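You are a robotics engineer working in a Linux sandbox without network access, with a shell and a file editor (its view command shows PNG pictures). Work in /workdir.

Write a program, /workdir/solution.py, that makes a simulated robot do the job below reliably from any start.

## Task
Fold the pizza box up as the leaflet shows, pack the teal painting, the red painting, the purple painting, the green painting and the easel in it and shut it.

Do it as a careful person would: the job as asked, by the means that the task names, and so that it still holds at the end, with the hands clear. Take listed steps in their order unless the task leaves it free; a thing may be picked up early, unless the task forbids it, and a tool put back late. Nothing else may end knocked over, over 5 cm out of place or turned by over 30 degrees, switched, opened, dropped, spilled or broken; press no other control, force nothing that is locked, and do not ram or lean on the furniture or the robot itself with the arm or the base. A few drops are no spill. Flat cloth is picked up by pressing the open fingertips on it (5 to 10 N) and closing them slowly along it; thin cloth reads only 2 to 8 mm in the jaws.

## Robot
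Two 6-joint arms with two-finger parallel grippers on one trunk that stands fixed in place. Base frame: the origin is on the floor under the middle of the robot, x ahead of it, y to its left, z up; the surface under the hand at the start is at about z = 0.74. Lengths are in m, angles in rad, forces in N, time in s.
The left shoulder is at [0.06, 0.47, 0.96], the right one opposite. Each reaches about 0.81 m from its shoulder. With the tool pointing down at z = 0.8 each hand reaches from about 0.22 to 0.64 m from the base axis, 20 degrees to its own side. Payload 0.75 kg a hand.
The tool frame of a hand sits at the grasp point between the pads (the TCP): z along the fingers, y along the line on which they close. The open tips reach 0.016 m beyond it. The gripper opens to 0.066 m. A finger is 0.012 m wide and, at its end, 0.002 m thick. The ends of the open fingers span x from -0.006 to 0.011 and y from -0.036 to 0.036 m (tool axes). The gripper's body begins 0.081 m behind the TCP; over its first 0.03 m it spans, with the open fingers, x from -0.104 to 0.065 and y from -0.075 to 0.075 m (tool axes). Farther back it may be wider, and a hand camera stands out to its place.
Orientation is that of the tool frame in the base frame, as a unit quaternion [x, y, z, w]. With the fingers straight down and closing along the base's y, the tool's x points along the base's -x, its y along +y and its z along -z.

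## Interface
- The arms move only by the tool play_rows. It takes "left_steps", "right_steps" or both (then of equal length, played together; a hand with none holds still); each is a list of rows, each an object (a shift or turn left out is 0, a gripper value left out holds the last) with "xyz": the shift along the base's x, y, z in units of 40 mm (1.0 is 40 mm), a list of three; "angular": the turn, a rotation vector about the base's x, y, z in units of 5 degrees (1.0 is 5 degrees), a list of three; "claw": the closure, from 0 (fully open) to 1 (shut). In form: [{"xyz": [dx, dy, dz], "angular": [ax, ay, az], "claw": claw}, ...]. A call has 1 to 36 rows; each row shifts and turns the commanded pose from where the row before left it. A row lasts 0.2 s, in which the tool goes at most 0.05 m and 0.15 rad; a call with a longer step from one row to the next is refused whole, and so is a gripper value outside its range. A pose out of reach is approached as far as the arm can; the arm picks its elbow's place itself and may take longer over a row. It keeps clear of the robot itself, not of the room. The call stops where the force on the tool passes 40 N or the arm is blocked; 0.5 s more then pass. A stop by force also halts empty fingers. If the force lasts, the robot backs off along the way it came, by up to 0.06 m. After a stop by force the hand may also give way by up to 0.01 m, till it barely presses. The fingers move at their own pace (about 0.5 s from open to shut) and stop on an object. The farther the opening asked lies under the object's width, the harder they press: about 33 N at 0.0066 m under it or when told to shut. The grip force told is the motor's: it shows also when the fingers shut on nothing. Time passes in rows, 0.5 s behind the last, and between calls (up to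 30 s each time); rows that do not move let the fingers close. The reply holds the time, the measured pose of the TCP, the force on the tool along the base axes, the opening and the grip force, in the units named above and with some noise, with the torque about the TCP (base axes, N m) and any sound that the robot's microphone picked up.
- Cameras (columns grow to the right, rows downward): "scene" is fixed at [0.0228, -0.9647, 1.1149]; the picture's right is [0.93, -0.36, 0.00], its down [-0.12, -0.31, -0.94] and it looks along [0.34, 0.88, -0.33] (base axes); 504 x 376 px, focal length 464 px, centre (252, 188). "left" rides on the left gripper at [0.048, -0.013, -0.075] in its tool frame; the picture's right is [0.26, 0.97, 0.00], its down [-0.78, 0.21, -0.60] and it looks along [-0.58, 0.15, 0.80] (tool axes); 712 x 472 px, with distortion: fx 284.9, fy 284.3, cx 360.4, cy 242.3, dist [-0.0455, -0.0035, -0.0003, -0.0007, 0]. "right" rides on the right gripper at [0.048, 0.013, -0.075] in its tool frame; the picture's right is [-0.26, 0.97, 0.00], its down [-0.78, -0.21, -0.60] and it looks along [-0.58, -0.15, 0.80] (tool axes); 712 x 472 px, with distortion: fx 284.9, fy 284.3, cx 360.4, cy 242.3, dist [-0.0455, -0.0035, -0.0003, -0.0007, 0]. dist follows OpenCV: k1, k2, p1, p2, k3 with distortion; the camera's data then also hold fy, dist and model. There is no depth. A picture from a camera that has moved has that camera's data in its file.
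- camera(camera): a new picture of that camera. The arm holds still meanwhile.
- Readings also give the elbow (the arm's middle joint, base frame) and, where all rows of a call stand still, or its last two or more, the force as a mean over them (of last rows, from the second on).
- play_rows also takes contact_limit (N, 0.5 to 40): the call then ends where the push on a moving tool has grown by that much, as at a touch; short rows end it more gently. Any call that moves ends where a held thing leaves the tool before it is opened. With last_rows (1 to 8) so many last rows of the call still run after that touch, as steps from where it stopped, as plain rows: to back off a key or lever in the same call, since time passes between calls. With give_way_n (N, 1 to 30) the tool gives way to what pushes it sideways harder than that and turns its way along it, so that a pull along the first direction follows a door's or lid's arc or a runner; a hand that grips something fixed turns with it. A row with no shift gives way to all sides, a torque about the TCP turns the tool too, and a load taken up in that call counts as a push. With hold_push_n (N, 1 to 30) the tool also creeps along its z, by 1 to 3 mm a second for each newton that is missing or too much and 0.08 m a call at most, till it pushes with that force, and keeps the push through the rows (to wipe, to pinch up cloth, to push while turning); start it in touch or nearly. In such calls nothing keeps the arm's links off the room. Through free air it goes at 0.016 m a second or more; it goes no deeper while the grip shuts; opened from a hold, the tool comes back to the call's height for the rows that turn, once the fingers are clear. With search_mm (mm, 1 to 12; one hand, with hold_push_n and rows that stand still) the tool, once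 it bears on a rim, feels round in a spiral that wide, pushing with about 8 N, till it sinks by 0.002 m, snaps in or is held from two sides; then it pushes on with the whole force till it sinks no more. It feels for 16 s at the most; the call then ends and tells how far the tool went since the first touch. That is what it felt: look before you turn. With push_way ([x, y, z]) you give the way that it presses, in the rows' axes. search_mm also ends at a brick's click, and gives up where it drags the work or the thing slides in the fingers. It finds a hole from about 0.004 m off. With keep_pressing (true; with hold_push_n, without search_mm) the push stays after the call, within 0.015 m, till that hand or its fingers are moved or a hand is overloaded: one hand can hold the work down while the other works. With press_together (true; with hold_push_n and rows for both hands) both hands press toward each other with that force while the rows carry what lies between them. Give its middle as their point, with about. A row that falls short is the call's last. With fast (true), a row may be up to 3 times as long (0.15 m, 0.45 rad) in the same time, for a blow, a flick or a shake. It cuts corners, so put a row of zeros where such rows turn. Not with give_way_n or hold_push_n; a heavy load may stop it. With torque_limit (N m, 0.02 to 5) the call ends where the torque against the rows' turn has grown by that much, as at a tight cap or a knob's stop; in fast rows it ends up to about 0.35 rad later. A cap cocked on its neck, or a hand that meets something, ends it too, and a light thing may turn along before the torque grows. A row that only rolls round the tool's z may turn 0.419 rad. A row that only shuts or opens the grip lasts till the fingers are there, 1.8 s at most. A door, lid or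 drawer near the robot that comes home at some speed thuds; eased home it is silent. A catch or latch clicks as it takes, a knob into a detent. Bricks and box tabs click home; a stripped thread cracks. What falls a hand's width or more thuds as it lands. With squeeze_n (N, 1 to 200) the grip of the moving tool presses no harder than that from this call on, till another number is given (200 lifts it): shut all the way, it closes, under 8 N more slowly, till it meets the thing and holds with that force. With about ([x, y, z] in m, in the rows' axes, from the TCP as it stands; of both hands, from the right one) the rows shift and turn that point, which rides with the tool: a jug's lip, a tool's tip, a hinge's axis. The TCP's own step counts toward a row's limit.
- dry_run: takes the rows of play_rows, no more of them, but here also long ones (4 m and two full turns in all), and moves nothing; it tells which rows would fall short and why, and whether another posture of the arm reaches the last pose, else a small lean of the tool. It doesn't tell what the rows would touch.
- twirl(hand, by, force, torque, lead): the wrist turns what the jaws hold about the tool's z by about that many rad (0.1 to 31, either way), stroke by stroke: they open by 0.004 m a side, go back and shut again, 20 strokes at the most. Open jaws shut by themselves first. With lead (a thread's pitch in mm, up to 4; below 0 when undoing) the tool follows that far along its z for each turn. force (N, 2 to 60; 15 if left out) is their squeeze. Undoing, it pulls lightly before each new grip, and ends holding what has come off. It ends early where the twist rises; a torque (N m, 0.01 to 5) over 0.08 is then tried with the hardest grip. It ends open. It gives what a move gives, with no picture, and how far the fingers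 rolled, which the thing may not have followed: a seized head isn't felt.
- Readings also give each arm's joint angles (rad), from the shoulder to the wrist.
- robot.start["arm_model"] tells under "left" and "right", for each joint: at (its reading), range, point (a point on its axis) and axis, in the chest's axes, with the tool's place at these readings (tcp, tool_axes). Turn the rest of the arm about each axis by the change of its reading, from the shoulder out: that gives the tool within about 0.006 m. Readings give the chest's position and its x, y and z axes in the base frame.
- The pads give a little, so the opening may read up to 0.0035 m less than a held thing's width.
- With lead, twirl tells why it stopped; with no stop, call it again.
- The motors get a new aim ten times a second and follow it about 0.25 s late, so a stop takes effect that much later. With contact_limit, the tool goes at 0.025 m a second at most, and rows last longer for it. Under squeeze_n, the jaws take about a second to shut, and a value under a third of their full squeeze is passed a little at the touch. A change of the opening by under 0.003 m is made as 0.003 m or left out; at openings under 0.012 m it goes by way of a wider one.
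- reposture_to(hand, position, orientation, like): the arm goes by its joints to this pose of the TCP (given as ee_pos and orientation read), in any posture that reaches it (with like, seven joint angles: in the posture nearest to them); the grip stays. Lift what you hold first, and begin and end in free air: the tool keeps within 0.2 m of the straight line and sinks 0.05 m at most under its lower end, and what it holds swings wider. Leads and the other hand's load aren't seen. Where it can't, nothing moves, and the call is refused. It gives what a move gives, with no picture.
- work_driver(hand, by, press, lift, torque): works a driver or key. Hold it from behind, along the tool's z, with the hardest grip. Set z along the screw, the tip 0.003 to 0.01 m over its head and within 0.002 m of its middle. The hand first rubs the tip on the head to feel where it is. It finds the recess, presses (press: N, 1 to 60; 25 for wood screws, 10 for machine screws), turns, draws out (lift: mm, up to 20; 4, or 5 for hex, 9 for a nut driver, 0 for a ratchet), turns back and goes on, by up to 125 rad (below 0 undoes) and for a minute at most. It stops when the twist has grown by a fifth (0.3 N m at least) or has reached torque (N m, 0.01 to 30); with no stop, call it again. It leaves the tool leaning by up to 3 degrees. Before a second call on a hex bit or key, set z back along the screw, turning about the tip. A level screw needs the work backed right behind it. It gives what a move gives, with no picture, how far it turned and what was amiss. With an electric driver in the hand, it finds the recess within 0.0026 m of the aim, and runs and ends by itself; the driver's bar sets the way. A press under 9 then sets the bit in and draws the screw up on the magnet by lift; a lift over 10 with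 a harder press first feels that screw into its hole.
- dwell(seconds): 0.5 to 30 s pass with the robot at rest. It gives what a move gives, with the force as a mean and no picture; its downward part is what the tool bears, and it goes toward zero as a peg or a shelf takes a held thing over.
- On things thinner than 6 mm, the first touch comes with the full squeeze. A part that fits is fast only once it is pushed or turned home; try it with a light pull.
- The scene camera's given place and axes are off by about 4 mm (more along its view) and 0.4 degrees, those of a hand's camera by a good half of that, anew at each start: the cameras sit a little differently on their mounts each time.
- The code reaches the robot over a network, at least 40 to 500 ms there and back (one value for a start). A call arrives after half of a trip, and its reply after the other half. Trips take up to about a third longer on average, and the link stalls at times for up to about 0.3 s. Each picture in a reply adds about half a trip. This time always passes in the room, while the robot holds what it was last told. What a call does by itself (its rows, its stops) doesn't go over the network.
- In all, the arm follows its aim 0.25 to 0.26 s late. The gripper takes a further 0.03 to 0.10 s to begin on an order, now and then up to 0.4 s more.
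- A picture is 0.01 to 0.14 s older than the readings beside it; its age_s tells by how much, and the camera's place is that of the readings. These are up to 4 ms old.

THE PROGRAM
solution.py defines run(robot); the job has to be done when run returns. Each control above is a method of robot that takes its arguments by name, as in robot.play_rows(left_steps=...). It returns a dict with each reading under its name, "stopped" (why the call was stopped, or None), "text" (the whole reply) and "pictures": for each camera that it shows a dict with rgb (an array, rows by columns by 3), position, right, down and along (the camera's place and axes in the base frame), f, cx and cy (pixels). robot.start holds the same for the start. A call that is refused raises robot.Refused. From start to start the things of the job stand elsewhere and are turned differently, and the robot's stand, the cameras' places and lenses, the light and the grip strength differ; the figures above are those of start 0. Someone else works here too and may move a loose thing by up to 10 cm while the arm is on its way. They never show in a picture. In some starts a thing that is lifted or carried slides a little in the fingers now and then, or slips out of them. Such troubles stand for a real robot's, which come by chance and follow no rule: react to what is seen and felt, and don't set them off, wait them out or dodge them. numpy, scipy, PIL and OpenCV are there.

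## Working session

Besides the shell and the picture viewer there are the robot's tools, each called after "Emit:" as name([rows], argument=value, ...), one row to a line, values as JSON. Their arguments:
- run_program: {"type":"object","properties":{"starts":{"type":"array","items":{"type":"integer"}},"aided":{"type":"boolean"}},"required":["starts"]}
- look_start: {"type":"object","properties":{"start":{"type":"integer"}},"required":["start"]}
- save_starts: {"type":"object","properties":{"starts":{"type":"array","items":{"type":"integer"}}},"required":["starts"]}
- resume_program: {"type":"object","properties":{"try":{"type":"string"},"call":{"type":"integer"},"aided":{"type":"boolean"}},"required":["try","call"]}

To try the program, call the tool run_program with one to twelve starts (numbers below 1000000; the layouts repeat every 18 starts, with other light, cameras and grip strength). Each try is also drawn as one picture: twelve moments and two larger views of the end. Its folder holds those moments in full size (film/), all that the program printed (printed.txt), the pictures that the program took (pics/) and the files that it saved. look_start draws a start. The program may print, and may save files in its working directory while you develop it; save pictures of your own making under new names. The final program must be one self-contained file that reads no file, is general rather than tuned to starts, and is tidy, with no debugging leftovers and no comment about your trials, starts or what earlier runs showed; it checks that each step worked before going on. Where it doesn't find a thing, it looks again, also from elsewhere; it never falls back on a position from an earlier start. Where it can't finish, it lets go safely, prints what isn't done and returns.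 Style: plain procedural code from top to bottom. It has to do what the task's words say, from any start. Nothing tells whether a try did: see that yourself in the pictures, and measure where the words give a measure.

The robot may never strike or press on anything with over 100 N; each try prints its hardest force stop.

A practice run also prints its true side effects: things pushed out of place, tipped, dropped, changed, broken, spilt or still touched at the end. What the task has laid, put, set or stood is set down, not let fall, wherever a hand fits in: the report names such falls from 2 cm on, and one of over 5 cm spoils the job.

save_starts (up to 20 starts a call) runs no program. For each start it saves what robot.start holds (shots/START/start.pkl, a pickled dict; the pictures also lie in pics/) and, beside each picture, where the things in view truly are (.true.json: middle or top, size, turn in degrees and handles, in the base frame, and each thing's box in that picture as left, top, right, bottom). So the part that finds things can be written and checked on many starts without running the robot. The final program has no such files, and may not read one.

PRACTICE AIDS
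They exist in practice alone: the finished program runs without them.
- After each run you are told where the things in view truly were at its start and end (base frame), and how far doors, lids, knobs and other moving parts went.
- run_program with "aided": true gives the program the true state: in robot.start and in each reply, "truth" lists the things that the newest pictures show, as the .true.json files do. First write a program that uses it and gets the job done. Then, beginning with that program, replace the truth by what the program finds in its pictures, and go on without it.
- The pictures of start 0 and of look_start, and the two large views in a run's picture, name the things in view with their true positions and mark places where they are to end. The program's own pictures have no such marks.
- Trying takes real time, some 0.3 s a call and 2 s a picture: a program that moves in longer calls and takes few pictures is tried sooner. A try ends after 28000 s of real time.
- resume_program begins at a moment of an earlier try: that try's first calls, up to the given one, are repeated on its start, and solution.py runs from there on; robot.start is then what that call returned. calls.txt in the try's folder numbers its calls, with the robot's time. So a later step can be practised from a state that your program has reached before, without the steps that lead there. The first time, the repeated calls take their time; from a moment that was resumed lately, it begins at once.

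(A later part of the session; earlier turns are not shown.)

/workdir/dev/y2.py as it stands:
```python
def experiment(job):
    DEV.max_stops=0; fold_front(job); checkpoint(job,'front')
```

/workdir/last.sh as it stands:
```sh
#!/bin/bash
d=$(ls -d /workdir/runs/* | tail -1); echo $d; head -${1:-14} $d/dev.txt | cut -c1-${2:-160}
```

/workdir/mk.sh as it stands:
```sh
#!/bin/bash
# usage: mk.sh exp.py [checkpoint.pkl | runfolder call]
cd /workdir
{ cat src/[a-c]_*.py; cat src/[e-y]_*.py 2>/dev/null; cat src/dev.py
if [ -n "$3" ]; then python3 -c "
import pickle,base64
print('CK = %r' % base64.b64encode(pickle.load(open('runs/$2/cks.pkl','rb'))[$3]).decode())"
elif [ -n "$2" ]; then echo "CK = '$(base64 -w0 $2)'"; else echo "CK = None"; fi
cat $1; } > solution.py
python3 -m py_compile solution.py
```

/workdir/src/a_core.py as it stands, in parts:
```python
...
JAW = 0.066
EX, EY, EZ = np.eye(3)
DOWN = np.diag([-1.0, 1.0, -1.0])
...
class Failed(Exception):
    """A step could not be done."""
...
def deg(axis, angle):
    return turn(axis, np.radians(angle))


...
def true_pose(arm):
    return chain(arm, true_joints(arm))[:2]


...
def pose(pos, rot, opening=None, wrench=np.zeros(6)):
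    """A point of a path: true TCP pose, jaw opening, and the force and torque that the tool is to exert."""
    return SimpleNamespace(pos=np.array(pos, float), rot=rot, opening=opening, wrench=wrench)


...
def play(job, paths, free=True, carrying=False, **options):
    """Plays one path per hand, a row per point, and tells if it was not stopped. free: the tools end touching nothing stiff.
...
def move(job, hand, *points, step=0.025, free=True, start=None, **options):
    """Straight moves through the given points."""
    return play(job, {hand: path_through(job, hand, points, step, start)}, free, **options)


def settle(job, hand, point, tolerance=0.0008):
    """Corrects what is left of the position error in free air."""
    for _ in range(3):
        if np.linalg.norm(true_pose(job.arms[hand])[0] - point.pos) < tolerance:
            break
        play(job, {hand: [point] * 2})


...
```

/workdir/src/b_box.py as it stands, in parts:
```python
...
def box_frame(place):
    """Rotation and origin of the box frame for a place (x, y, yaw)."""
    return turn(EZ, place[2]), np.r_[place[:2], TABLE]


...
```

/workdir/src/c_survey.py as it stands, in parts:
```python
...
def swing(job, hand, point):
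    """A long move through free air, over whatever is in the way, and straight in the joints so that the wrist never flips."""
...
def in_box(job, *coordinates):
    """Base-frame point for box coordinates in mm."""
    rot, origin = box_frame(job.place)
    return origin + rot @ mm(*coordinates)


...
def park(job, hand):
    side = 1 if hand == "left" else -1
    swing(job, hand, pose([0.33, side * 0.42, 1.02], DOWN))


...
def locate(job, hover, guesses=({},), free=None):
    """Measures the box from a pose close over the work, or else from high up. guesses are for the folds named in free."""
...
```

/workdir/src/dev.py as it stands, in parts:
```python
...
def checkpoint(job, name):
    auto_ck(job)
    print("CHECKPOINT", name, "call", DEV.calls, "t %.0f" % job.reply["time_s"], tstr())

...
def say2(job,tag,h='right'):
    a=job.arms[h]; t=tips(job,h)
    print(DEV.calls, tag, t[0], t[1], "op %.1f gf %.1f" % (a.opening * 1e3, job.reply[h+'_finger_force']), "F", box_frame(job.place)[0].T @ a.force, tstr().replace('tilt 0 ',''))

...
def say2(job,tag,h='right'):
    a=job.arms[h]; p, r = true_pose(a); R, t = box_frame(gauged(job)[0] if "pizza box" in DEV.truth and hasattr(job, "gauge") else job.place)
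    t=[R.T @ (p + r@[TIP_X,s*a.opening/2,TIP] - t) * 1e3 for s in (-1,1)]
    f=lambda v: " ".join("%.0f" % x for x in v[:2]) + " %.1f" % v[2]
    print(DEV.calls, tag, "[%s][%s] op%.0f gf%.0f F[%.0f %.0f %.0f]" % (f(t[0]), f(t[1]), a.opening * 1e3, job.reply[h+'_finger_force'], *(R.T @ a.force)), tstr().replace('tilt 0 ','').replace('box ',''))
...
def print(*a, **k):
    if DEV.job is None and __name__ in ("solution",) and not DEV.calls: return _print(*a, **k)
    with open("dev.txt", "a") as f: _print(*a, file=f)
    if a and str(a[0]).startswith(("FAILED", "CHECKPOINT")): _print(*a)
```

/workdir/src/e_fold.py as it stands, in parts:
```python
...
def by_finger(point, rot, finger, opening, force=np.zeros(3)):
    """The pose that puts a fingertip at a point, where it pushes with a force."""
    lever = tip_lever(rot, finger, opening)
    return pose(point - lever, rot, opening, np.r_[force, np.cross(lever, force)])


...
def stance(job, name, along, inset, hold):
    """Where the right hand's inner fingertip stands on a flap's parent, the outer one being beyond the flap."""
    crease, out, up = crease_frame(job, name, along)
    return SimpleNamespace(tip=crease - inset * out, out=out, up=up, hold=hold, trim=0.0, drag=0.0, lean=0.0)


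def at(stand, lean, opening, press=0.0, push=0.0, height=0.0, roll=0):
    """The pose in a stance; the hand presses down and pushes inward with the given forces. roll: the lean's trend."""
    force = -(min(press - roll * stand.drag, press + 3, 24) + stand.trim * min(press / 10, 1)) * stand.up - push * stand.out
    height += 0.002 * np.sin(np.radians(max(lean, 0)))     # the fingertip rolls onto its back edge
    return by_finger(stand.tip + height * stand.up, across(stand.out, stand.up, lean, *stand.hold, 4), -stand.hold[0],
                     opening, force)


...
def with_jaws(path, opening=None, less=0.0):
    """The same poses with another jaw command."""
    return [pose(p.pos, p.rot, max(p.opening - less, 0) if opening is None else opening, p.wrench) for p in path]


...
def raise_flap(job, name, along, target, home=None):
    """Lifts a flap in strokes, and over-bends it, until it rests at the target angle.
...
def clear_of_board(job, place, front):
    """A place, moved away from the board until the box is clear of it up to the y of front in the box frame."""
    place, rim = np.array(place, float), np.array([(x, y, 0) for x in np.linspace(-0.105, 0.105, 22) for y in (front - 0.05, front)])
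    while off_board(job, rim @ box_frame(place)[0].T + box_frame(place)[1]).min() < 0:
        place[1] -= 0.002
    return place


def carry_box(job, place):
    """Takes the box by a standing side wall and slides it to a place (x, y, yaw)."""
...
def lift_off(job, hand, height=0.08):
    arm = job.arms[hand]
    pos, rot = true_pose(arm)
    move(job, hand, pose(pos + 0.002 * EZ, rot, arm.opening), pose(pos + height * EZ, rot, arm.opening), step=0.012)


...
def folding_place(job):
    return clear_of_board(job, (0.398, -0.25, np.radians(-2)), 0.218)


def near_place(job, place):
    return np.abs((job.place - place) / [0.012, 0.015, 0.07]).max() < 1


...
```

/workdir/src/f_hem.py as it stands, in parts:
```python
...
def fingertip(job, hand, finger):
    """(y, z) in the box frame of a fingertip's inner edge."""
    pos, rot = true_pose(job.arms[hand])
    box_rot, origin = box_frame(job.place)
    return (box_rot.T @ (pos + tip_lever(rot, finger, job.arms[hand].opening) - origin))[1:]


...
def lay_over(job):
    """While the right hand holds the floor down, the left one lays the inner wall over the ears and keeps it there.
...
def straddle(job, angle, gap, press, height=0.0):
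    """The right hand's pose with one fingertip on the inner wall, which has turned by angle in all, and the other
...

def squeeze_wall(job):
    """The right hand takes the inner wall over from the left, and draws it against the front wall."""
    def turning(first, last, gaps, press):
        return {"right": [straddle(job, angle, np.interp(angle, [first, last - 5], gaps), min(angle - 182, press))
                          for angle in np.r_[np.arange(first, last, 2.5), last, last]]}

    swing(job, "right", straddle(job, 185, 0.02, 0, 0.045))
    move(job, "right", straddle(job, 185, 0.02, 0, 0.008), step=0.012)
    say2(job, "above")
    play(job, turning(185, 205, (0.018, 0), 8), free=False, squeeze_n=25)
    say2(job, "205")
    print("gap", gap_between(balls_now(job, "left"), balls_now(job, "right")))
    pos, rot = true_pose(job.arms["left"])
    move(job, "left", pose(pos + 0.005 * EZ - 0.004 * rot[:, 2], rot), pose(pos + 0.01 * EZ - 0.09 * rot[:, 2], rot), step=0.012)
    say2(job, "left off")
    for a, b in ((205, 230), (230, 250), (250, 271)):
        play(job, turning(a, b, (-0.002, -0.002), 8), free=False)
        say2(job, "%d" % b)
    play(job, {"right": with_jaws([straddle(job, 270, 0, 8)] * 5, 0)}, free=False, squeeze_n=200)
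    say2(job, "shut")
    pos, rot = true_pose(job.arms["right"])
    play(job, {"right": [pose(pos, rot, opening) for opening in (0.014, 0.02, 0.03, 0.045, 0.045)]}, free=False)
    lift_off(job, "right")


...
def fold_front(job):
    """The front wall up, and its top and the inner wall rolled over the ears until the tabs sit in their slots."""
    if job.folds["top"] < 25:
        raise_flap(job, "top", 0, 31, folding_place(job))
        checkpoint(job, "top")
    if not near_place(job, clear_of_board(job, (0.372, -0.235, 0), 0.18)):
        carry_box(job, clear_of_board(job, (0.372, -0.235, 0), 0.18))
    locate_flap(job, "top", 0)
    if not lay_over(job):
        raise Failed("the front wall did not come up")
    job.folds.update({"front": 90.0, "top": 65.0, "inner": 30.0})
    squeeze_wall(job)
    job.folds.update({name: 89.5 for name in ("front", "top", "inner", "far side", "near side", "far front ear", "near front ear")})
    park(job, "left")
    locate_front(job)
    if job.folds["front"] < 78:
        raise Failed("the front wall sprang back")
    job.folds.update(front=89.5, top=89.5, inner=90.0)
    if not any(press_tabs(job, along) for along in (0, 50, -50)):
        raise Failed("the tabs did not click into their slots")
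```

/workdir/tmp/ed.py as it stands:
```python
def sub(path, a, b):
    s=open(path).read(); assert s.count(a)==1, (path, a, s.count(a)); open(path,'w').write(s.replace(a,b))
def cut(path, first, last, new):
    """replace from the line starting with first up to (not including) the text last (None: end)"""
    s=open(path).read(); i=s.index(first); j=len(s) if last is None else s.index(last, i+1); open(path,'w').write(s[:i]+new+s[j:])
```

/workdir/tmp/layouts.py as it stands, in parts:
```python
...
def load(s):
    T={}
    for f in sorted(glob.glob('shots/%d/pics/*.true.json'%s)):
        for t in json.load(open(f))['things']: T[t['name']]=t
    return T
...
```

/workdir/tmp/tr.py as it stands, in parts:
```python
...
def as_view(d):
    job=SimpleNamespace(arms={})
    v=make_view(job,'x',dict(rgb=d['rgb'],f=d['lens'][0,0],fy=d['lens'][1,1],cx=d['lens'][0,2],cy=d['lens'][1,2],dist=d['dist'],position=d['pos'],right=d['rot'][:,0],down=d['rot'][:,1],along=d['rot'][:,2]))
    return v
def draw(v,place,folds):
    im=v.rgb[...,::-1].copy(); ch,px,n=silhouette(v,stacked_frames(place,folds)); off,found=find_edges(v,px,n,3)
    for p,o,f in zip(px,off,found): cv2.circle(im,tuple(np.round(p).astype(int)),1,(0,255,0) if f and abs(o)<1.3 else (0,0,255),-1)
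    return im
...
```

Emit:
resume_program(try="086_start0", call=330, aided=true)

```text
start 0: the program ran to its end; ended at 896 s after 11 calls; force stops 0; side effects: art box is still touched; art box front is still touched; art box inner is still touched; art box roll is still touched; picture: runs/087_start0/film.png
truly, at the start (base frame, m): pizza box middle [0.319, -0.186, 0.741], turned 158.0 degrees; teal painting middle [0.472, 0.347, 0.757], turned 159.0 degrees; pizza box inside top [0.319, -0.187, 0.743], turned 158.0 degrees; red painting middle [0.388, 0.38, 0.757], turned 160.0 degrees; purple painting middle [0.438, 0.259, 0.757], turned 157.0 degrees; green painting middle [0.354, 0.291, 0.757], turned 161.0 degrees; easel middle [0.362, 0.186, 0.758], turned 159.0 degrees; pizza box right front ear middle [0.251, -0.032, 0.741], turned to -0.0 degrees (shut 90.0, open 0.0); pizza box inner wall middle [0.382, -0.028, 0.741], turned to 0.0 degrees (shut 90.0, open 0.0); pizza box wall top middle [0.372, -0.053, 0.741], turned to -0.0 degrees (shut 90.0, open 0.0); pizza box front wall middle [0.362, -0.078, 0.741], turned to -0.0 degrees (shut 90.0, open 0.0); pizza box right side middle [0.207, -0.141, 0.741], turned to 0.0 degrees (shut 90.0, open 0.0); pizza box left front ear middle [0.475, -0.122, 0.741], turned to -0.0 degrees (shut 90.0, open 0.0); mini painting board middle [0.396, 0.275, 0.744], turned 159.0 degrees; pizza box left side middle [0.431, -0.231, 0.741], turned to 0.0 degrees (shut 90.0, open 0.0); pizza box right back ear middle [0.165, -0.248, 0.741], turned to 0.0 degrees (shut 90.0, open 0.0)
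truly, at the end (base frame, m): pizza box middle [0.361, -0.241, 0.741], turned 177.0 degrees; teal painting middle [0.472, 0.347, 0.757], turned 159.0 degrees; pizza box inside top [0.361, -0.243, 0.743], turned 177.0 degrees; red painting middle [0.388, 0.38, 0.757], turned 160.0 degrees; purple painting middle [0.438, 0.259, 0.757], turned 157.0 degrees; green painting middle [0.354, 0.291, 0.757], turned 161.0 degrees; easel middle [0.362, 0.186, 0.758], turned 159.0 degrees; pizza box front wall middle [0.366, -0.15, 0.766], turned to 90.4 degrees (shut 90.0, open 0.0); pizza box inner wall middle [0.366, -0.157, 0.767], turned to 100.0 degrees (shut 90.0, open 0.0); pizza box wall top middle [0.366, -0.154, 0.79], turned to 80.5 degrees (shut 90.0, open 0.0); pizza box left side middle [0.457, -0.247, 0.766], turned to 89.2 degrees (shut 90.0, open 0.0); pizza box right side middle [0.264, -0.236, 0.766], turned to 89.2 degrees (shut 90.0, open 0.0); pizza box left back ear middle [0.425, -0.337, 0.766], turned to 83.0 degrees (shut 90.0, open 0.0); pizza box right back ear middle [0.285, -0.329, 0.766], turned to 82.6 degrees (shut 90.0, open 0.0); pizza box back wall middle [0.354, -0.357, 0.742], turned to -0.0 degrees (shut 90.0, open 0.0); box leaflet middle [0.636, -0.214, 0.873], turned -88.0 degrees
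truly, parts that move: pizza box right front ear turns from 90 (shut) to 0 (open) degrees: -0 at the start, -0 to 112.9 on the way, 89.9 at the end; pizza box inner wall turns from 90 (shut) to 0 (open) degrees: 0 at the start, 0 to 111 on the way, 100 at the end; pizza box wall top turns from 90 (shut) to 0 (open) degrees: -0 at the start, -0 to 92.5 on the way, 80.5 at the end; pizza box front wall turns from 90 (shut) to 0 (open) degrees: -0 at the start, -0 to 93.5 on the way, 90.4 at the end; pizza box right side turns from 90 (shut) to 0 (open) degrees: 0 at the start, 0 to 91.7 on the way, 89.2 at the end; pizza box left front ear turns from 90 (shut) to 0 (open) degrees: -0 at the start, -0 to 112.8 on the way, 89.9 at the end; pizza box left side turns from 90 (shut) to 0 (open) degrees: 0 at the start, 0 to 91.7 on the way, 89.2 at the end; pizza box right back ear turns from 90 (shut) to 0 (open) degrees: 0 at the start, 0 to 82.8 on the way, 82.6 at the end
```

```bash
cd /workdir && ./last.sh 30 200
```

```text
/workdir/runs/087_start0
331 relax [46 84 19.2][46 95 21.1] op11 gf10 F[1 1 6] 363 -240 y-3 t0 | s89,89 fe90,90 be83,83 F90,74,106
332 A14 [45 84 18.7][46 95 20.6] op11 gf11 F[2 1 13] 363 -240 y-3 t0 | s89,89 fe90,90 be83,83 F90,78,102
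  TXT 333 heard: click, click
333 A20 [44 84 11.3][44 96 13.3] op12 gf9 F[2 3 13] 362 -242 y-3 t0 | s89,89 fe90,90 be83,83 F90,80,101
334 A26 [43 84 4.6][43 96 6.6] op12 gf10 F[-2 -1 23] 361 -243 y-3 t0 | s89,89 fe90,90 be83,83 F90,80,100
335 A8 [43 84 4.4][43 96 6.3] op12 gf10 F[1 -1 10] 361 -242 y-3 t0 | s89,89 fe90,90 be83,83 F90,80,100
336 over [-51 72 55.8][-51 72 55.8] op0 gf26 F[-5 10 4] 361 -242 y-3 t0 | s89,89 fe90,90 be83,83 F90,80,100
gap 0.014614337512303382
337 B5 [-50 73 48.8][-50 73 48.8] op0 gf26 F[2 -5 7] 361 -242 y-3 t0 | s89,89 fe90,90 be83,83 F90,80,100
338 B10 [-51 73 48.8][-51 73 48.8] op0 gf25 F[1 -5 10] 361 -242 y-3 t0 | s89,89 fe90,90 be83,83 F90,80,100
339 B16 [-50 73 48.5][-50 73 48.5] op0 gf26 F[1 -3 17] 361 -242 y-3 t0 | s89,89 fe90,90 be83,83 F90,80,100
340 B22 [-51 73 48.4][-51 73 48.4] op0 gf26 F[-2 1 26] 361 -241 y-3 t0 | s89,89 fe90,90 be83,83 F90,80,100
```

```bash
cd /workdir && tail -20 runs/056_*/printed.txt | cut -c1-220; grep -l click runs/*/printed.txt runs/*/dev.txt 2>/dev/null
```

```text
left_ft_force: [3.3, 0.1, -0.6]
left_mean force: [3.54, -0.97, 0.06]
left_torque: [0.01, -0.05, -0.02]
left_opening: 0.0
left_finger_force: 25.6
left_joint angles: [0.169, -0.265, 0.0, 1.993, 0.002, 1.44, 0.18]
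left_elbow: [0.0391, 0.4739, 1.2651]
right_ee_pos: [0.4016, -0.1497, 0.8069]
right_orientation: [-0.66, 0.74, -0.083, 0.103]
right_ft_force: [1.3, 1.1, 38.6]
right_mean force: [1.21, 0.74, 37.23]
right_torque: [-0.06, -0.15, 0.03]
right_opening: 0.0
right_finger_force: 23.1
right_joint angles: [0.831, 0.513, 0.0, 1.754, -0.288, 0.705, -0.422]
right_elbow: [0.1941, -0.323, 1.192]
chest position: [-0.0005, 0.0001, 0.9601]
chest axes: [[1.0, 0.0, 0.0005], [0.0, 1.0, -0.0002], [-0.0005, 0.0002, 1.0]]
stops so far: 2, the hardest at 51 N
421 off [-0 84 88.0][-0 84 88.0] op0 gf23 F[1 1 -6] 405 -245 y-3 t0 | s89,89 fe90,90 be82,83 F89,89,90
runs/056_start16/printed.txt
runs/087_start0/dev.txt
```

```bash
cd /workdir && grep -E "^[0-9]+ |TXT|STOP" runs/056_*/printed.txt | cut -c1-220; grep -h "tab\|hem" start0/pics/*.json | head; python3 - <<'EOF'
import json,glob
for f in sorted(glob.glob('/workdir/shots/0/pics/*.true.json'))[:1]:
    d=json.load(open(f))
    for t in (d if isinstance(d,list) else d.get('things',d)): print(t)
EOF
```

```text
413 above [-0 86 58.3][-0 86 58.3] op0 gf22 F[-5 -7 2] 406 -244 y-3 t0 | s89,89 fe90,90 be82,83 F90,77,102
414 f4 [-2 85 52.1][-2 85 52.1] op0 gf23 F[-1 -1 7] 406 -244 y-3 t0 | s89,89 fe90,90 be82,83 F90,78,102
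  TXT 415 heard: click, click
415 f10 [-2 85 51.8][-2 85 51.8] op0 gf23 F[0 1 10] 406 -244 y-3 t0 | s89,89 fe90,90 be82,83 F90,80,99
416 f16 [-2 85 51.4][-2 85 51.4] op0 gf23 F[-1 -3 16] 406 -244 y-3 t0 | s89,89 fe90,91 be82,83 F90,81,98
417 f22 [-2 84 50.5][-2 84 50.5] op0 gf23 F[2 4 25] 406 -244 y-3 t0 | s89,89 fe90,91 be82,83 F90,86,93
418 f28 [-2 84 50.0][-2 84 50.0] op0 gf22 F[-1 -2 28] 406 -244 y-3 t0 | s89,89 fe90,91 be82,83 F91,89,90
419 f32 [-2 84 49.9][-2 84 49.9] op0 gf22 F[1 1 36] 406 -244 y-3 t0 | s89,89 fe90,91 be82,83 F91,89,90
420 dw [-1 84 50.1][-1 84 50.1] op0 gf23 F[1 1 39] 405 -244 y-3 t0 | s89,89 fe90,91 be82,83 F90,89,90
421 off [-0 84 88.0][-0 84 88.0] op0 gf23 F[1 1 -6] 405 -245 y-3 t0 | s89,89 fe90,90 be82,83 F89,89,90
{'name': 'pizza box', 'centre': [0.319, -0.186, 0.741], 'size': [0.193, 0.183, 0.003], 'yaw': 158.0, 'tilt': 0, 'foot_top_z': [0.74, 0.743], 'box': [-44, -30, 46, 124]}
{'name': 'teal painting', 'centre': [0.472, 0.347, 0.757], 'size': [0.05, 0.05, 0.016], 'yaw': 159.0, 'tilt': 0, 'foot_top_z': [0.749, 0.765], 'box': [330, 182, 376, 227]}
{'name': 'pizza box inside', 'top': [0.319, -0.187, 0.743], 'size': [0.166, 0.146], 'yaw': 158.0}
{'name': 'red painting', 'centre': [0.388, 0.38, 0.757], 'size': [0.05, 0.05, 0.016], 'yaw': 160.0, 'tilt': 0, 'foot_top_z': [0.749, 0.765], 'box': [365, 131, 416, 182]}
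{'name': 'purple painting', 'centre': [0.438, 0.259, 0.757], 'size': [0.05, 0.05, 0.016], 'yaw': 157.0, 'tilt': 0, 'foot_top_z': [0.749, 0.765], 'box': [274, 145, 323, 195]}
{'name': 'green painting', 'centre': [0.354, 0.291, 0.757], 'size': [0.05, 0.05, 0.016], 'yaw': 161.0, 'tilt': 0, 'foot_top_z': [0.749, 0.765], 'box': [305, 85, 359, 144]}
{'name': 'easel', 'centre': [0.362, 0.186, 0.758], 'size': [0.052, 0.08, 0.018], 'yaw': 159.0, 'tilt': 0, 'foot_top_z': [0.749, 0.767], 'box': [215, 72, 288, 136]}
{'name': 'pizza box right front ear', 'centre': [0.251, -0.032, 0.741], 'handles': [[0.263, -0.013, 0.741]], 'moves': 'turns', 'axis': [0.93, -0.37, 0.0], 'pivot': [0.239, -0.059, 0.741], 'now': -0.0, 'shut_open': [90.0, 0.0], 'box': [40, -44, 97, 0]}
{'name': 'pizza box inner wall', 'centre': [0.382, -0.028, 0.741], 'handles': [[0.388, -0.013, 0.741]], 'moves': 'turns', 'axis': [0.93, -0.37, 0.0], 'pivot': [0.373, -0.05, 0.741], 'now': 0.0, 'shut_open': [90.0, 0.0], 'box': [57, -11, 124, 149]}
{'name': 'pizza box wall top', 'centre': [0.372, -0.053, 0.741], 'moves': 'turns', 'axis': [0.93, -0.37, 0.0], 'pivot': [0.371, -0.056, 0.741], 'now': -0.0, 'shut_open': [90.0, 0.0], 'box': [53, -9, 84, 131]}
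{'name': 'pizza box front wall', 'centre': [0.362, -0.078, 0.741], 'moves': 'turns', 'axis': [0.93, -0.37, 0.0], 'pivot': [0.353, -0.101, 0.741], 'now': -0.0, 'shut_open': [90.0, 0.0], 'box': [17, -42, 87, 134]}
{'name': 'pizza box right side', 'centre': [0.207, -0.141, 0.741], 'moves': 'turns', 'axis': [0.37, 0.93, 0.0], 'pivot': [0.23, -0.15, 0.741], 'now': 0.0, 'shut_open': [90.0, 0.0]}
{'name': 'pizza box left front ear', 'centre': [0.475, -0.122, 0.741], 'handles': [[0.474, -0.097, 0.741]], 'moves': 'turns', 'axis': [0.93, -0.37, 0.0], 'pivot': [0.464, -0.149, 0.741], 'now': -0.0, 'shut_open': [90.0, 0.0], 'box': [15, 110, 62, 157]}
{'name': 'mini painting board', 'centre': [0.396, 0.275, 0.744], 'size': [0.22, 0.3, 0.009], 'yaw': 159.0, 'tilt': 0, 'foot_top_z': [0.74, 0.749], 'box': [182, -20, 449, 246]}
{'name': 'pizza box left side', 'centre': [0.431, -0.231, 0.741], 'moves': 'turns', 'axis': [-0.37, -0.93, 0.0], 'pivot': [0.409, -0.222, 0.741], 'now': 0.0, 'shut_open': [90.0, 0.0], 'box': [-48, 63, 26, 149]}
{'name': 'pizza box right back ear', 'centre': [0.165, -0.248, 0.741], 'handles': [[0.161, -0.269, 0.741]], 'moves': 'turns', 'axis': [-0.93, 0.37, 0.0], 'pivot': [0.174, -0.223, 0.741], 'now': 0.0, 'shut_open': [90.0, 0.0]}
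```

```bash
cd /workdir && cat tmp/ed.py && python3 - <<'EOF'
import sys; sys.path.insert(0,'tmp')
from ed import *
p='src/f_hem.py'
cut(p,'def squeeze_wall(job):','        raise Failed("the tabs did not click into their slots")','''def back_off(job, hand):
    """Draws a hand back along its fingers, and a little up."""
    pos, rot = true_pose(job.arms[hand])
    move(job, hand, pose(pos + 0.005 * EZ - 0.004 * rot[:, 2], rot), pose(pos + 0.01 * EZ - 0.09 * rot[:, 2], rot), step=0.012)


def squeeze_wall(job):
    """The right hand takes the inner wall over from the left, draws it against the front wall, and slides down
    along the two, which takes the tabs into their slots. Tells if they clicked."""
    def turning(first, last, gaps, press):
        return {"right": [straddle(job, angle, np.interp(angle, [first, last - 5], gaps), min(angle - 182, press))
                          for angle in np.r_[np.arange(first, last, 2.5), last, last]]}

    arm, heard = job.arms["right"], False
    swing(job, "right", straddle(job, 185, 0.02, 0, 0.045))
    move(job, "right", straddle(job, 185, 0.02, 0, 0.008), step=0.012)
    play(job, turning(185, 205, (0.018, 0), 8), free=False, squeeze_n=25)
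    say2(job, "205")
    back_off(job, "left")
    play(job, turning(205, 271, (-0.002, -0.002), 8), free=False)
    say2(job, "271")
    play(job, {"right": with_jaws([straddle(job, 270, 0, 8)] * 5, 0)}, free=False, squeeze_n=200)
    say2(job, "shut")
    pos, rot = true_pose(arm)
    for squeeze, press in ((9, 8), (9, 14), (9, 20), (12, 25)):
        pos[2] = true_pose(arm)[0][2]
        play(job, {"right": [pose(pos, rot, 0.0, np.r_[-press * EZ, 0, 0, 0])] * 5}, free=False, squeeze_n=squeeze)
        say2(job, "slide %d" % press)
        heard |= "click" in job.reply["text"]
        if heard or fingertip(job, "right", -1)[1] < 0.008:
            break
    pos, rot = true_pose(arm)
    play(job, {"right": [pose(pos, rot, opening) for opening in (0.016, 0.022, 0.03, 0.045, 0.045)]}, free=False, squeeze_n=200)
    lift_off(job, "right")
    return heard


def press_tabs(job, along):
    """Presses on the top of the front wall, so that the tabs go all the way into their slots. Tells if they clicked."""
    def point(height, force=0):
        rot = box_frame(job.place)[0] @ deg(EY, -15) @ deg(EZ, 90) @ DOWN
        return by_finger(in_box(job, along, 86, 52) + height * EZ, rot, 0, 0.0, -force * EZ)

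    swing(job, "right", point(0.04))
    move(job, "right", point(0.006), step=0.012)
    settle(job, "right", point(0.006))
    heard = False
    for force in (10, 19, 24, 28):
        done = move(job, "right", point(0, force), step=0.004, free=False)
        say2(job, "tabs %d" % force)
        heard |= "click" in job.reply["text"]
        if not done or job.arms["right"].force[2] > 28:
            break
    lift_off(job, "right", 0.05)
    return heard


def locate_front(job, states):
    """Measures the box, and which of the states (front wall, top, inner wall) its front is nearest to."""
    hover = at(stance(job, "front", 0, 0.0, (1, 0)), 0, JAW, height=0.11)
    locate(job, hover, [dict(zip(("front", "top", "inner"), state)) for state in states], dict(front=5, top=3, inner=3))


def fold_front(job):
    """The front wall up, and its top and the inner wall rolled over the ears until the tabs sit in their slots."""
    lying, scooped, sprung, home = (0, 30, 2), (32, 40, 4), (51, 52, 58), (90, 82, 98)
    if job.folds["top"] < 25:
        raise_flap(job, "top", 0, 31, folding_place(job))
        checkpoint(job, "top")
    for _ in range(4):
        if not near_place(job, clear_of_board(job, (0.372, -0.235, 0), 0.18)):
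            carry_box(job, clear_of_board(job, (0.372, -0.235, 0), 0.18))
        locate_front(job, [[job.folds[name] for name in ("front", "top", "inner")]])
        laid, clicked = lay_over(job), False
        if laid:
            job.folds.update(front=90.0, top=65.0, inner=30.0)
            clicked = squeeze_wall(job)
        else:
            back_off(job, "left")
        park(job, "left")
        locate_front(job, [home] if clicked else [home, sprung] if laid else [lying, scooped, sprung])
        if job.folds["front"] > 75:
            job.folds.update(dict.fromkeys(("front", "top", "inner", "far side", "near side", "far front ear", "near front ear"), 89.5))
            if any(press_tabs(job, along) or clicked for along in (0, 50, -50)):
                return
            break
    raise Failed("the tabs did not click into their slots")''')
EOF
tail -30 src/f_hem.py | head -5; ./mk.sh dev/y2.py 082_start0 308
```

```text
def sub(path, a, b):
    s=open(path).read(); assert s.count(a)==1, (path, a, s.count(a)); open(path,'w').write(s.replace(a,b))
def cut(path, first, last, new):
    """replace from the line starting with first up to (not including) the text last (None: end)"""
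    s=open(path).read(); i=s.index(first); j=len(s) if last is None else s.index(last, i+1); open(path,'w').write(s[:i]+new+s[j:])
def locate_front(job, states):
    """Measures the box, and which of the states (front wall, top, inner wall) its front is nearest to."""
    hover = at(stance(job, "front", 0, 0.0, (1, 0)), 0, JAW, height=0.11)
    locate(job, hover, [dict(zip(("front", "top", "inner"), state)) for state in states], dict(front=5, top=3, inner=3))
  File "solution.py", line 1536
    raise Failed("the tabs did not click into their slots")        raise Failed("the tabs did not click into their slots")
                                                                   ^^^^^
SyntaxError: invalid syntax
```

Emit:
resume_program(try="082_start0", call=308, aided=true)

```text
start 0: the program crashed; ended at 809 s after 0 calls; force stops 0; side effects: none; picture: runs/088_start0/film.png
truly, at the start (base frame, m): pizza box middle [0.319, -0.186, 0.741], turned 158.0 degrees; teal painting middle [0.472, 0.347, 0.757], turned 159.0 degrees; pizza box inside top [0.319, -0.187, 0.743], turned 158.0 degrees; red painting middle [0.388, 0.38, 0.757], turned 160.0 degrees; purple painting middle [0.438, 0.259, 0.757], turned 157.0 degrees; green painting middle [0.354, 0.291, 0.757], turned 161.0 degrees; easel middle [0.362, 0.186, 0.758], turned 159.0 degrees; pizza box right front ear middle [0.251, -0.032, 0.741], turned to -0.0 degrees (shut 90.0, open 0.0); pizza box inner wall middle [0.382, -0.028, 0.741], turned to 0.0 degrees (shut 90.0, open 0.0); pizza box wall top middle [0.372, -0.053, 0.741], turned to -0.0 degrees (shut 90.0, open 0.0); pizza box front wall middle [0.362, -0.078, 0.741], turned to -0.0 degrees (shut 90.0, open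 0.0); pizza box right side middle [0.207, -0.141, 0.741], turned to 0.0 degrees (shut 90.0, open 0.0); pizza box left front ear middle [0.475, -0.122, 0.741], turned to -0.0 degrees (shut 90.0, open 0.0); mini painting board middle [0.396, 0.275, 0.744], turned 159.0 degrees; pizza box left side middle [0.431, -0.231, 0.741], turned to 0.0 degrees (shut 90.0, open 0.0); pizza box right back ear middle [0.165, -0.248, 0.741], turned to 0.0 degrees (shut 90.0, open 0.0)
truly, at the end (base frame, m): pizza box middle [0.366, -0.239, 0.742], turned 180.0 degrees; teal painting middle [0.472, 0.347, 0.757], turned 159.0 degrees; pizza box inside top [0.366, -0.241, 0.743], turned 180.0 degrees; red painting middle [0.388, 0.38, 0.757], turned 160.0 degrees; purple painting middle [0.438, 0.259, 0.757], turned 157.0 degrees; green painting middle [0.354, 0.291, 0.757], turned 161.0 degrees; easel middle [0.362, 0.186, 0.758], turned 159.0 degrees; pizza box inner wall middle [0.367, -0.074, 0.758], turned to 1.3 degrees (shut 90.0, open 0.0); pizza box wall top middle [0.367, -0.097, 0.743], turned to 31.3 degrees (shut 90.0, open 0.0); pizza box front wall middle [0.366, -0.123, 0.742], turned to 0.0 degrees (shut 90.0, open 0.0); pizza box left front ear middle [0.438, -0.147, 0.77], turned to 81.4 degrees (shut 90.0, open 0.0); pizza box right front ear middle [0.295, -0.147, 0.77], turned to 83.8 degrees (shut 90.0, open 0.0); pizza box left side middle [0.466, -0.24, 0.765], turned to 80.3 degrees (shut 90.0, open 0.0); pizza box right side middle [0.265, -0.238, 0.765], turned to 80.9 degrees (shut 90.0, open 0.0); pizza box left back ear middle [0.439, -0.331, 0.77], turned to 83.3 degrees (shut 90.0, open 0.0); pizza box right back ear middle [0.291, -0.33, 0.769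], turned to 82.8 degrees (shut 90.0, open 0.0)
truly, parts that move: pizza box right front ear turns from 90 (shut) to 0 (open) degrees: -0 at the start, -0 to 83.8 on the way, 83.8 at the end; pizza box inner wall turns from 90 (shut) to 0 (open) degrees: 0 at the start, 0 to 1.3 on the way, 1.3 at the end; pizza box wall top turns from 90 (shut) to 0 (open) degrees: -0 at the start, -0 to 31.3 on the way, 31.3 at the end; pizza box front wall turns from 90 (shut) to 0 (open) degrees: -0 at the start, -0 to -0 on the way, 0 at the end; pizza box right side turns from 90 (shut) to 0 (open) degrees: 0 at the start, 0 to 80.9 on the way, 80.9 at the end; pizza box left front ear turns from 90 (shut) to 0 (open) degrees: -0 at the start, -0 to 81.4 on the way, 81.4 at the end; pizza box left side turns from 90 (shut) to 0 (open) degrees: 0 at the start, 0 to 80.3 on the way, 80.3 at the end; pizza box right back ear turns from 90 (shut) to 0 (open) degrees: 0 at the start, 0 to 82.8 on the way, 82.8 at the end
Traceback (most recent call last):
  File "solution.py", line 1536
    raise Failed("the tabs did not click into their slots")        raise Failed("the tabs did not click into their slots")
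                                                                   ^^^^^
SyntaxError: invalid syntax
```

```bash
cd /workdir && ./last.sh 40 170
```

```text
/workdir/runs/088_start0head: cannot open '/workdir/runs/088_start0/dev.txt' for reading: No such file or directory
```

```bash
cd /workdir && python3 - <<'EOF'
import sys; sys.path.insert(0,'tmp')
from ed import *
sub('src/f_hem.py','slots")        raise Failed("the tabs did not click into their slots")','slots")')
EOF
./mk.sh dev/y2.py 082_start0 308 && echo ok
```

```text
ok
```

Emit:
resume_program(try="082_start0", call=308, aided=true)

```text
start 0: the program ran to its end; ended at 911 s after 36 calls; force stops 0; side effects: none; picture: runs/089_start0/film.png
truly, at the start (base frame, m): pizza box middle [0.319, -0.186, 0.741], turned 158.0 degrees; teal painting middle [0.472, 0.347, 0.757], turned 159.0 degrees; pizza box inside top [0.319, -0.187, 0.743], turned 158.0 degrees; red painting middle [0.388, 0.38, 0.757], turned 160.0 degrees; purple painting middle [0.438, 0.259, 0.757], turned 157.0 degrees; green painting middle [0.354, 0.291, 0.757], turned 161.0 degrees; easel middle [0.362, 0.186, 0.758], turned 159.0 degrees; pizza box right front ear middle [0.251, -0.032, 0.741], turned to -0.0 degrees (shut 90.0, open 0.0); pizza box inner wall middle [0.382, -0.028, 0.741], turned to 0.0 degrees (shut 90.0, open 0.0); pizza box wall top middle [0.372, -0.053, 0.741], turned to -0.0 degrees (shut 90.0, open 0.0); pizza box front wall middle [0.362, -0.078, 0.741], turned to -0.0 degrees (shut 90.0, open 0.0); pizza box right side middle [0.207, -0.141, 0.741], turned to 0.0 degrees (shut 90.0, open 0.0); pizza box left front ear middle [0.475, -0.122, 0.741], turned to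 -0.0 degrees (shut 90.0, open 0.0); mini painting board middle [0.396, 0.275, 0.744], turned 159.0 degrees; pizza box left side middle [0.431, -0.231, 0.741], turned to 0.0 degrees (shut 90.0, open 0.0); pizza box right back ear middle [0.165, -0.248, 0.741], turned to 0.0 degrees (shut 90.0, open 0.0)
truly, at the end (base frame, m): pizza box middle [0.358, -0.256, 0.742], turned 177.0 degrees; teal painting middle [0.472, 0.347, 0.757], turned 159.0 degrees; pizza box inside top [0.358, -0.258, 0.743], turned 177.0 degrees; red painting middle [0.388, 0.38, 0.757], turned 160.0 degrees; purple painting middle [0.438, 0.259, 0.757], turned 157.0 degrees; green painting middle [0.354, 0.291, 0.757], turned 161.0 degrees; easel middle [0.362, 0.186, 0.758], turned 159.0 degrees; pizza box wall top middle [0.363, -0.167, 0.789], turned to 91.9 degrees (shut 90.0, open 0.0); pizza box inner wall middle [0.362, -0.171, 0.766], turned to 87.2 degrees (shut 90.0, open 0.0); pizza box front wall middle [0.363, -0.164, 0.766], turned to 89.4 degrees (shut 90.0, open 0.0); pizza box right side middle [0.261, -0.251, 0.766], turned to 89.6 degrees (shut 90.0, open 0.0); pizza box left side middle [0.454, -0.261, 0.766], turned to 89.6 degrees (shut 90.0, open 0.0); pizza box right back ear middle [0.283, -0.344, 0.766], turned to 82.6 degrees (shut 90.0, open 0.0); pizza box left back ear middle [0.423, -0.351, 0.766], turned to 83.0 degrees (shut 90.0, open 0.0); pizza box back wall middle [0.351, -0.371, 0.742], turned to -0.0 degrees (shut 90.0, open 0.0); box leaflet middle [0.636, -0.214, 0.873], turned -88.0 degrees
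truly, parts that move: pizza box right front ear turns from 90 (shut) to 0 (open) degrees: -0 at the start, -0 to 109.6 on the way, 89.6 at the end; pizza box inner wall turns from 90 (shut) to 0 (open) degrees: 0 at the start, 0 to 110.2 on the way, 87.2 at the end; pizza box wall top turns from 90 (shut) to 0 (open) degrees: -0 at the start, -0 to 93.8 on the way, 91.9 at the end; pizza box front wall turns from 90 (shut) to 0 (open) degrees: -0 at the start, -0 to 92.5 on the way, 89.4 at the end; pizza box right side turns from 90 (shut) to 0 (open) degrees: 0 at the start, 0 to 91.7 on the way, 89.6 at the end; pizza box left front ear turns from 90 (shut) to 0 (open) degrees: -0 at the start, -0 to 106.6 on the way, 89.6 at the end; pizza box left side turns from 90 (shut) to 0 (open) degrees: 0 at the start, 0 to 91.7 on the way, 89.6 at the end; pizza box right back ear turns from 90 (shut) to 0 (open) degrees: 0 at the start, 0 to 82.8 on the way, 82.6 at the end
CHECKPOINT front call 344 t 910 358 -256 y-3 t0 | be83,83
```

```bash
cd /workdir && ./last.sh 40 170
```

```text
/workdir/runs/089_start0
310 locate 372 -234 y0 err [-0.2 -0.4  0.1] n75 s0.99 d0.7 f -0/0 t 31/31 i -0/1
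scoop 41 0.15715620651797477
313 hold ((-10, -35), 20, 0) -0.04 [-8 -34 4.9][-8 -34 4.9] op0 gf23 F[4 5 21] 366 -239 y0 t0 | s80,81 fe81,84 be83,83 F0,31,1
315 start [-39 129 65.6][-40 172 15.0] op66 gf0 F[-5 8 5] 366 -239 y-1 t0 | s80,81 fe81,84 be83,83 F0,31,1
316 scooped [-33 42 117.7][-34 84 67.1] op66 gf0 F[-6 13 6] 366 -240 y-1 t0 | s80,81 fe81,84 be83,83 F61,78,9
317 back [-69 174 63.3][-69 206 35.4] op42 gf0 F[-4 7 4] 366 -240 y-1 t0 | s80,81 fe81,84 be83,83 F28,42,2
318 over [-63 120 69.3][-64 151 41.2] op42 gf0 F[-4 9 6] 365 -240 y-1 t0 | s80,81 fe81,84 be83,83 F44,58,3
319 over [-60 59 78.1][-60 90 49.1] op43 gf1 F[-7 15 5] 365 -240 y-1 t0 | s78,80 fe81,104 be83,83 F92,46,2
320 over [-59 63 61.9][-60 92 36.2] op38 gf2 F[-2 8 8] 365 -240 y-1 t0 | s80,80 fe81,110 be83,83 F92,64,5
321 over [-60 65 52.5][-60 94 27.0] op38 gf3 F[2 -2 9] 365 -240 y-1 t0 | s88,88 fe81,108 be83,83 F88,84,8
325 205 [43 58 47.7][47 98 45.7] op41 gf2 F[2 2 20] 366 -239 y0 t0 | s92,92 fe104,105 be83,83 F87,90,14
  STOP 327 stopped in row 14 (right hand): the held thing left the tool; the commanded pose is now th
328 271 [43 84 15.2][43 96 17.3] op12 gf13 F[-4 -4 12] 362 -243 y-3 t0 | s90,90 fe91,91 be83,83 F90,68,110
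329 shut [43 85 15.1][43 95 16.8] op10 gf31 F[-7 -8 14] 362 -244 y-3 t0 | s90,90 fe90,90 be83,83 F90,70,110
330 slide 8 [43 85 13.8][43 95 15.6] op11 gf10 F[1 1 7] 362 -243 y-3 t0 | s90,90 fe90,90 be83,83 F90,78,103
  TXT 331 heard: click, click
331 slide 14 [43 84 12.9][43 95 14.7] op11 gf10 F[8 6 15] 362 -244 y-3 t0 | s90,90 fe90,90 be83,83 F90,80,100
336 locate 371 -251 y-3 err [ 6.7 -1.1 -0.2] n55 s0.77 d1.0 f 96/90 t 82/80 i 98/99
338 overview 365 -251 y-3 err [-0.  -0.5 -0.1] n222 s0.74 d1.0 f 89/90 t 82/80 i 98/99
341 tabs 10 [-1 84 52.8][-1 84 52.8] op0 gf26 F[-2 -2 12] 358 -256 y-3 t0 | s90,90 fe90,90 be83,83 F90,80,99
342 tabs 19 [-1 84 52.0][-1 84 52.0] op0 gf26 F[-0 0 22] 358 -256 y-3 t0 | be83,83
343 tabs 24 [-1 84 51.7][-1 84 51.7] op0 gf26 F[-2 -2 31] 358 -256 y-3 t0 | be83,83
CHECKPOINT front call 344 t 910 358 -256 y-3 t0 | be83,83
```

```bash
cd /workdir && cat tmp/tr.py; sed -n 1,200p runs/089_start0/calls.txt | tail -16 | cut -c1-150; ls runs/089_start0 runs/089_start0/pics | head -40
```

```text
import sys,glob,time
sys.path.insert(0,'/workdir')
from solution import *
def as_view(d):
    job=SimpleNamespace(arms={})
    v=make_view(job,'x',dict(rgb=d['rgb'],f=d['lens'][0,0],fy=d['lens'][1,1],cx=d['lens'][0,2],cy=d['lens'][1,2],dist=d['dist'],position=d['pos'],right=d['rot'][:,0],down=d['rot'][:,1],along=d['rot'][:,2]))
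    return v
def draw(v,place,folds):
    im=v.rgb[...,::-1].copy(); ch,px,n=silhouette(v,stacked_frames(place,folds)); off,found=find_edges(v,px,n,3)
    for p,o,f in zip(px,off,found): cv2.circle(im,tuple(np.round(p).astype(int)),1,(0,255,0) if f and abs(o)<1.3 else (0,0,255),-1)
    return im
if __name__=='__main__':
  rng=np.random.default_rng(0); ims=[]
  for run in sys.argv[1:]:
    for d in pickle.load(open(glob.glob('/workdir/runs/%s*/views.pkl'%run)[0],'rb')):
        if 'true' not in d: continue
        v=as_view(d); tp,tf=d['true']; pf=d['folds']
        name=max(CREASES,key=lambda n:abs(tf[n]-pf[n]))
        if abs(tf[name]-pf[name])<1: name='far side'
        t0=time.time(); p0=tp+rng.normal(size=3)*[0.008,0.008,0.04]
        fits=[fit_box([v],p0,{**tf,name:a},{name:25},(32,16,8,4,3)) for a in (5,30,55,80)]
        f=max(fits,key=lambda f:f.score)
        print(run,d['call'],name,'%.0f -> %.0f'%(tf[name],f.folds[name]),'err',(f.place-tp)*[1e3,1e3,57.3],'doubt',f.doubt*[1e3,1e3,57.3,1],f.count,'%.2f'%f.share,[(round(g.folds[name]),round(g.score)) for g in fits],'%.1fs'%(time.time()-t0))
        ims.append(draw(v,f.place,f.folds))
  ims=ims[::max(len(ims)//6,1)][:6]
  cv2.imwrite('a.png',np.vstack([np.hstack(ims[i:i+2]) for i in range(0,len(ims)-1,2)]))
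185 470.8 s play_rows
186 473.3 s play_rows
187 475.7 s play_rows
188 477.3 s play_rows
189 480.6 s play_rows
190 485.2 s play_rows
191 485.5 s camera
192 487.9 s play_rows
193 493.6 s play_rows
194 495.8 s play_rows
195 497.9 s play_rows
196 503.4 s play_rows
197 505.6 s play_rows
198 507.8 s play_rows
199 514.8 s play_rows
200 518.6 s dwell
runs/089_start0:
calls.txt
cks.pkl
dev.txt
film
film.png
log.pkl
pics
printed.txt
solution.py
views.pkl

runs/089_start0/pics:
358_right.json
358_right.png
360_right.json
360_right.png
387_right.json
387_right.png
389_right.json
389_right.png
```

```bash
cd /workdir && cat > tmp/ov.py <<'EOF'
import sys; sys.path.insert(0,'/workdir/tmp')
from tr import *
# usage: ov.py RUN call call ... : overlay with the gauged true state
d=pickle.load(open(glob.glob('/workdir/runs/%s*/views.pkl'%sys.argv[1])[0],'rb')); ims=[]
for x in d:
    if str(x['call']) in sys.argv[2:]:
        v=as_view(x); tp,tf=x.get('true',(x['place'],x['folds'])); ims.append(draw(v,tp,tf))
if len(ims)%2: ims.append(ims[0]*0)
cv2.imwrite('/workdir/tmp/a.png',np.vstack([np.hstack(ims[i:i+2]) for i in range(0,len(ims),2)]))
EOF
cd tmp && python3 ov.py 089 336 338 && python3 - <<'EOF'
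import pickle,numpy as np
np.set_printoptions(precision=3,suppress=True)
for c,n,r,_ in pickle.load(open('/workdir/runs/089_start0/log.pkl','rb')):
    if 330<=c<=337: print(c,n,r['time_s'],r['right_ee_pos'],r['right_opening'],r['right_ft_force'],r['left_ee_pos'],r['stopped'])
EOF
```

```text
330 play_rows 878.6 [0.415, -0.1631, 0.7661] 0.0109 [0.6, 0.8, 6.8] [0.2883, -0.0914, 0.8673] None
331 play_rows 880.4 [0.4148, -0.1635, 0.7652] 0.011 [8.1, 5.9, 14.8] [0.2882, -0.0914, 0.8673] None
332 play_rows 882.7 [0.4095, -0.1627, 0.7601] 0.0448 [0.2, 1.4, 0.9] [0.2882, -0.0914, 0.8673] None
333 play_rows 885.5 [0.4077, -0.1625, 0.8365] 0.045 [1.3, 0.9, -6.2] [0.2882, -0.0914, 0.8673] None
334 play_rows 890.5 [0.4089, -0.1622, 0.8387] 0.045 [2.4, 1.3, -4.2] [0.3346, 0.4137, 1.009] None
335 play_rows 892.7 [0.3755, -0.1217, 0.8666] 0.066 [-2.4, -2.4, 1.5] [0.3338, 0.4138, 1.009] NoneTraceback (most recent call last):
  File "<stdin>", line 4, in <module>
KeyError: 'time_s'
```

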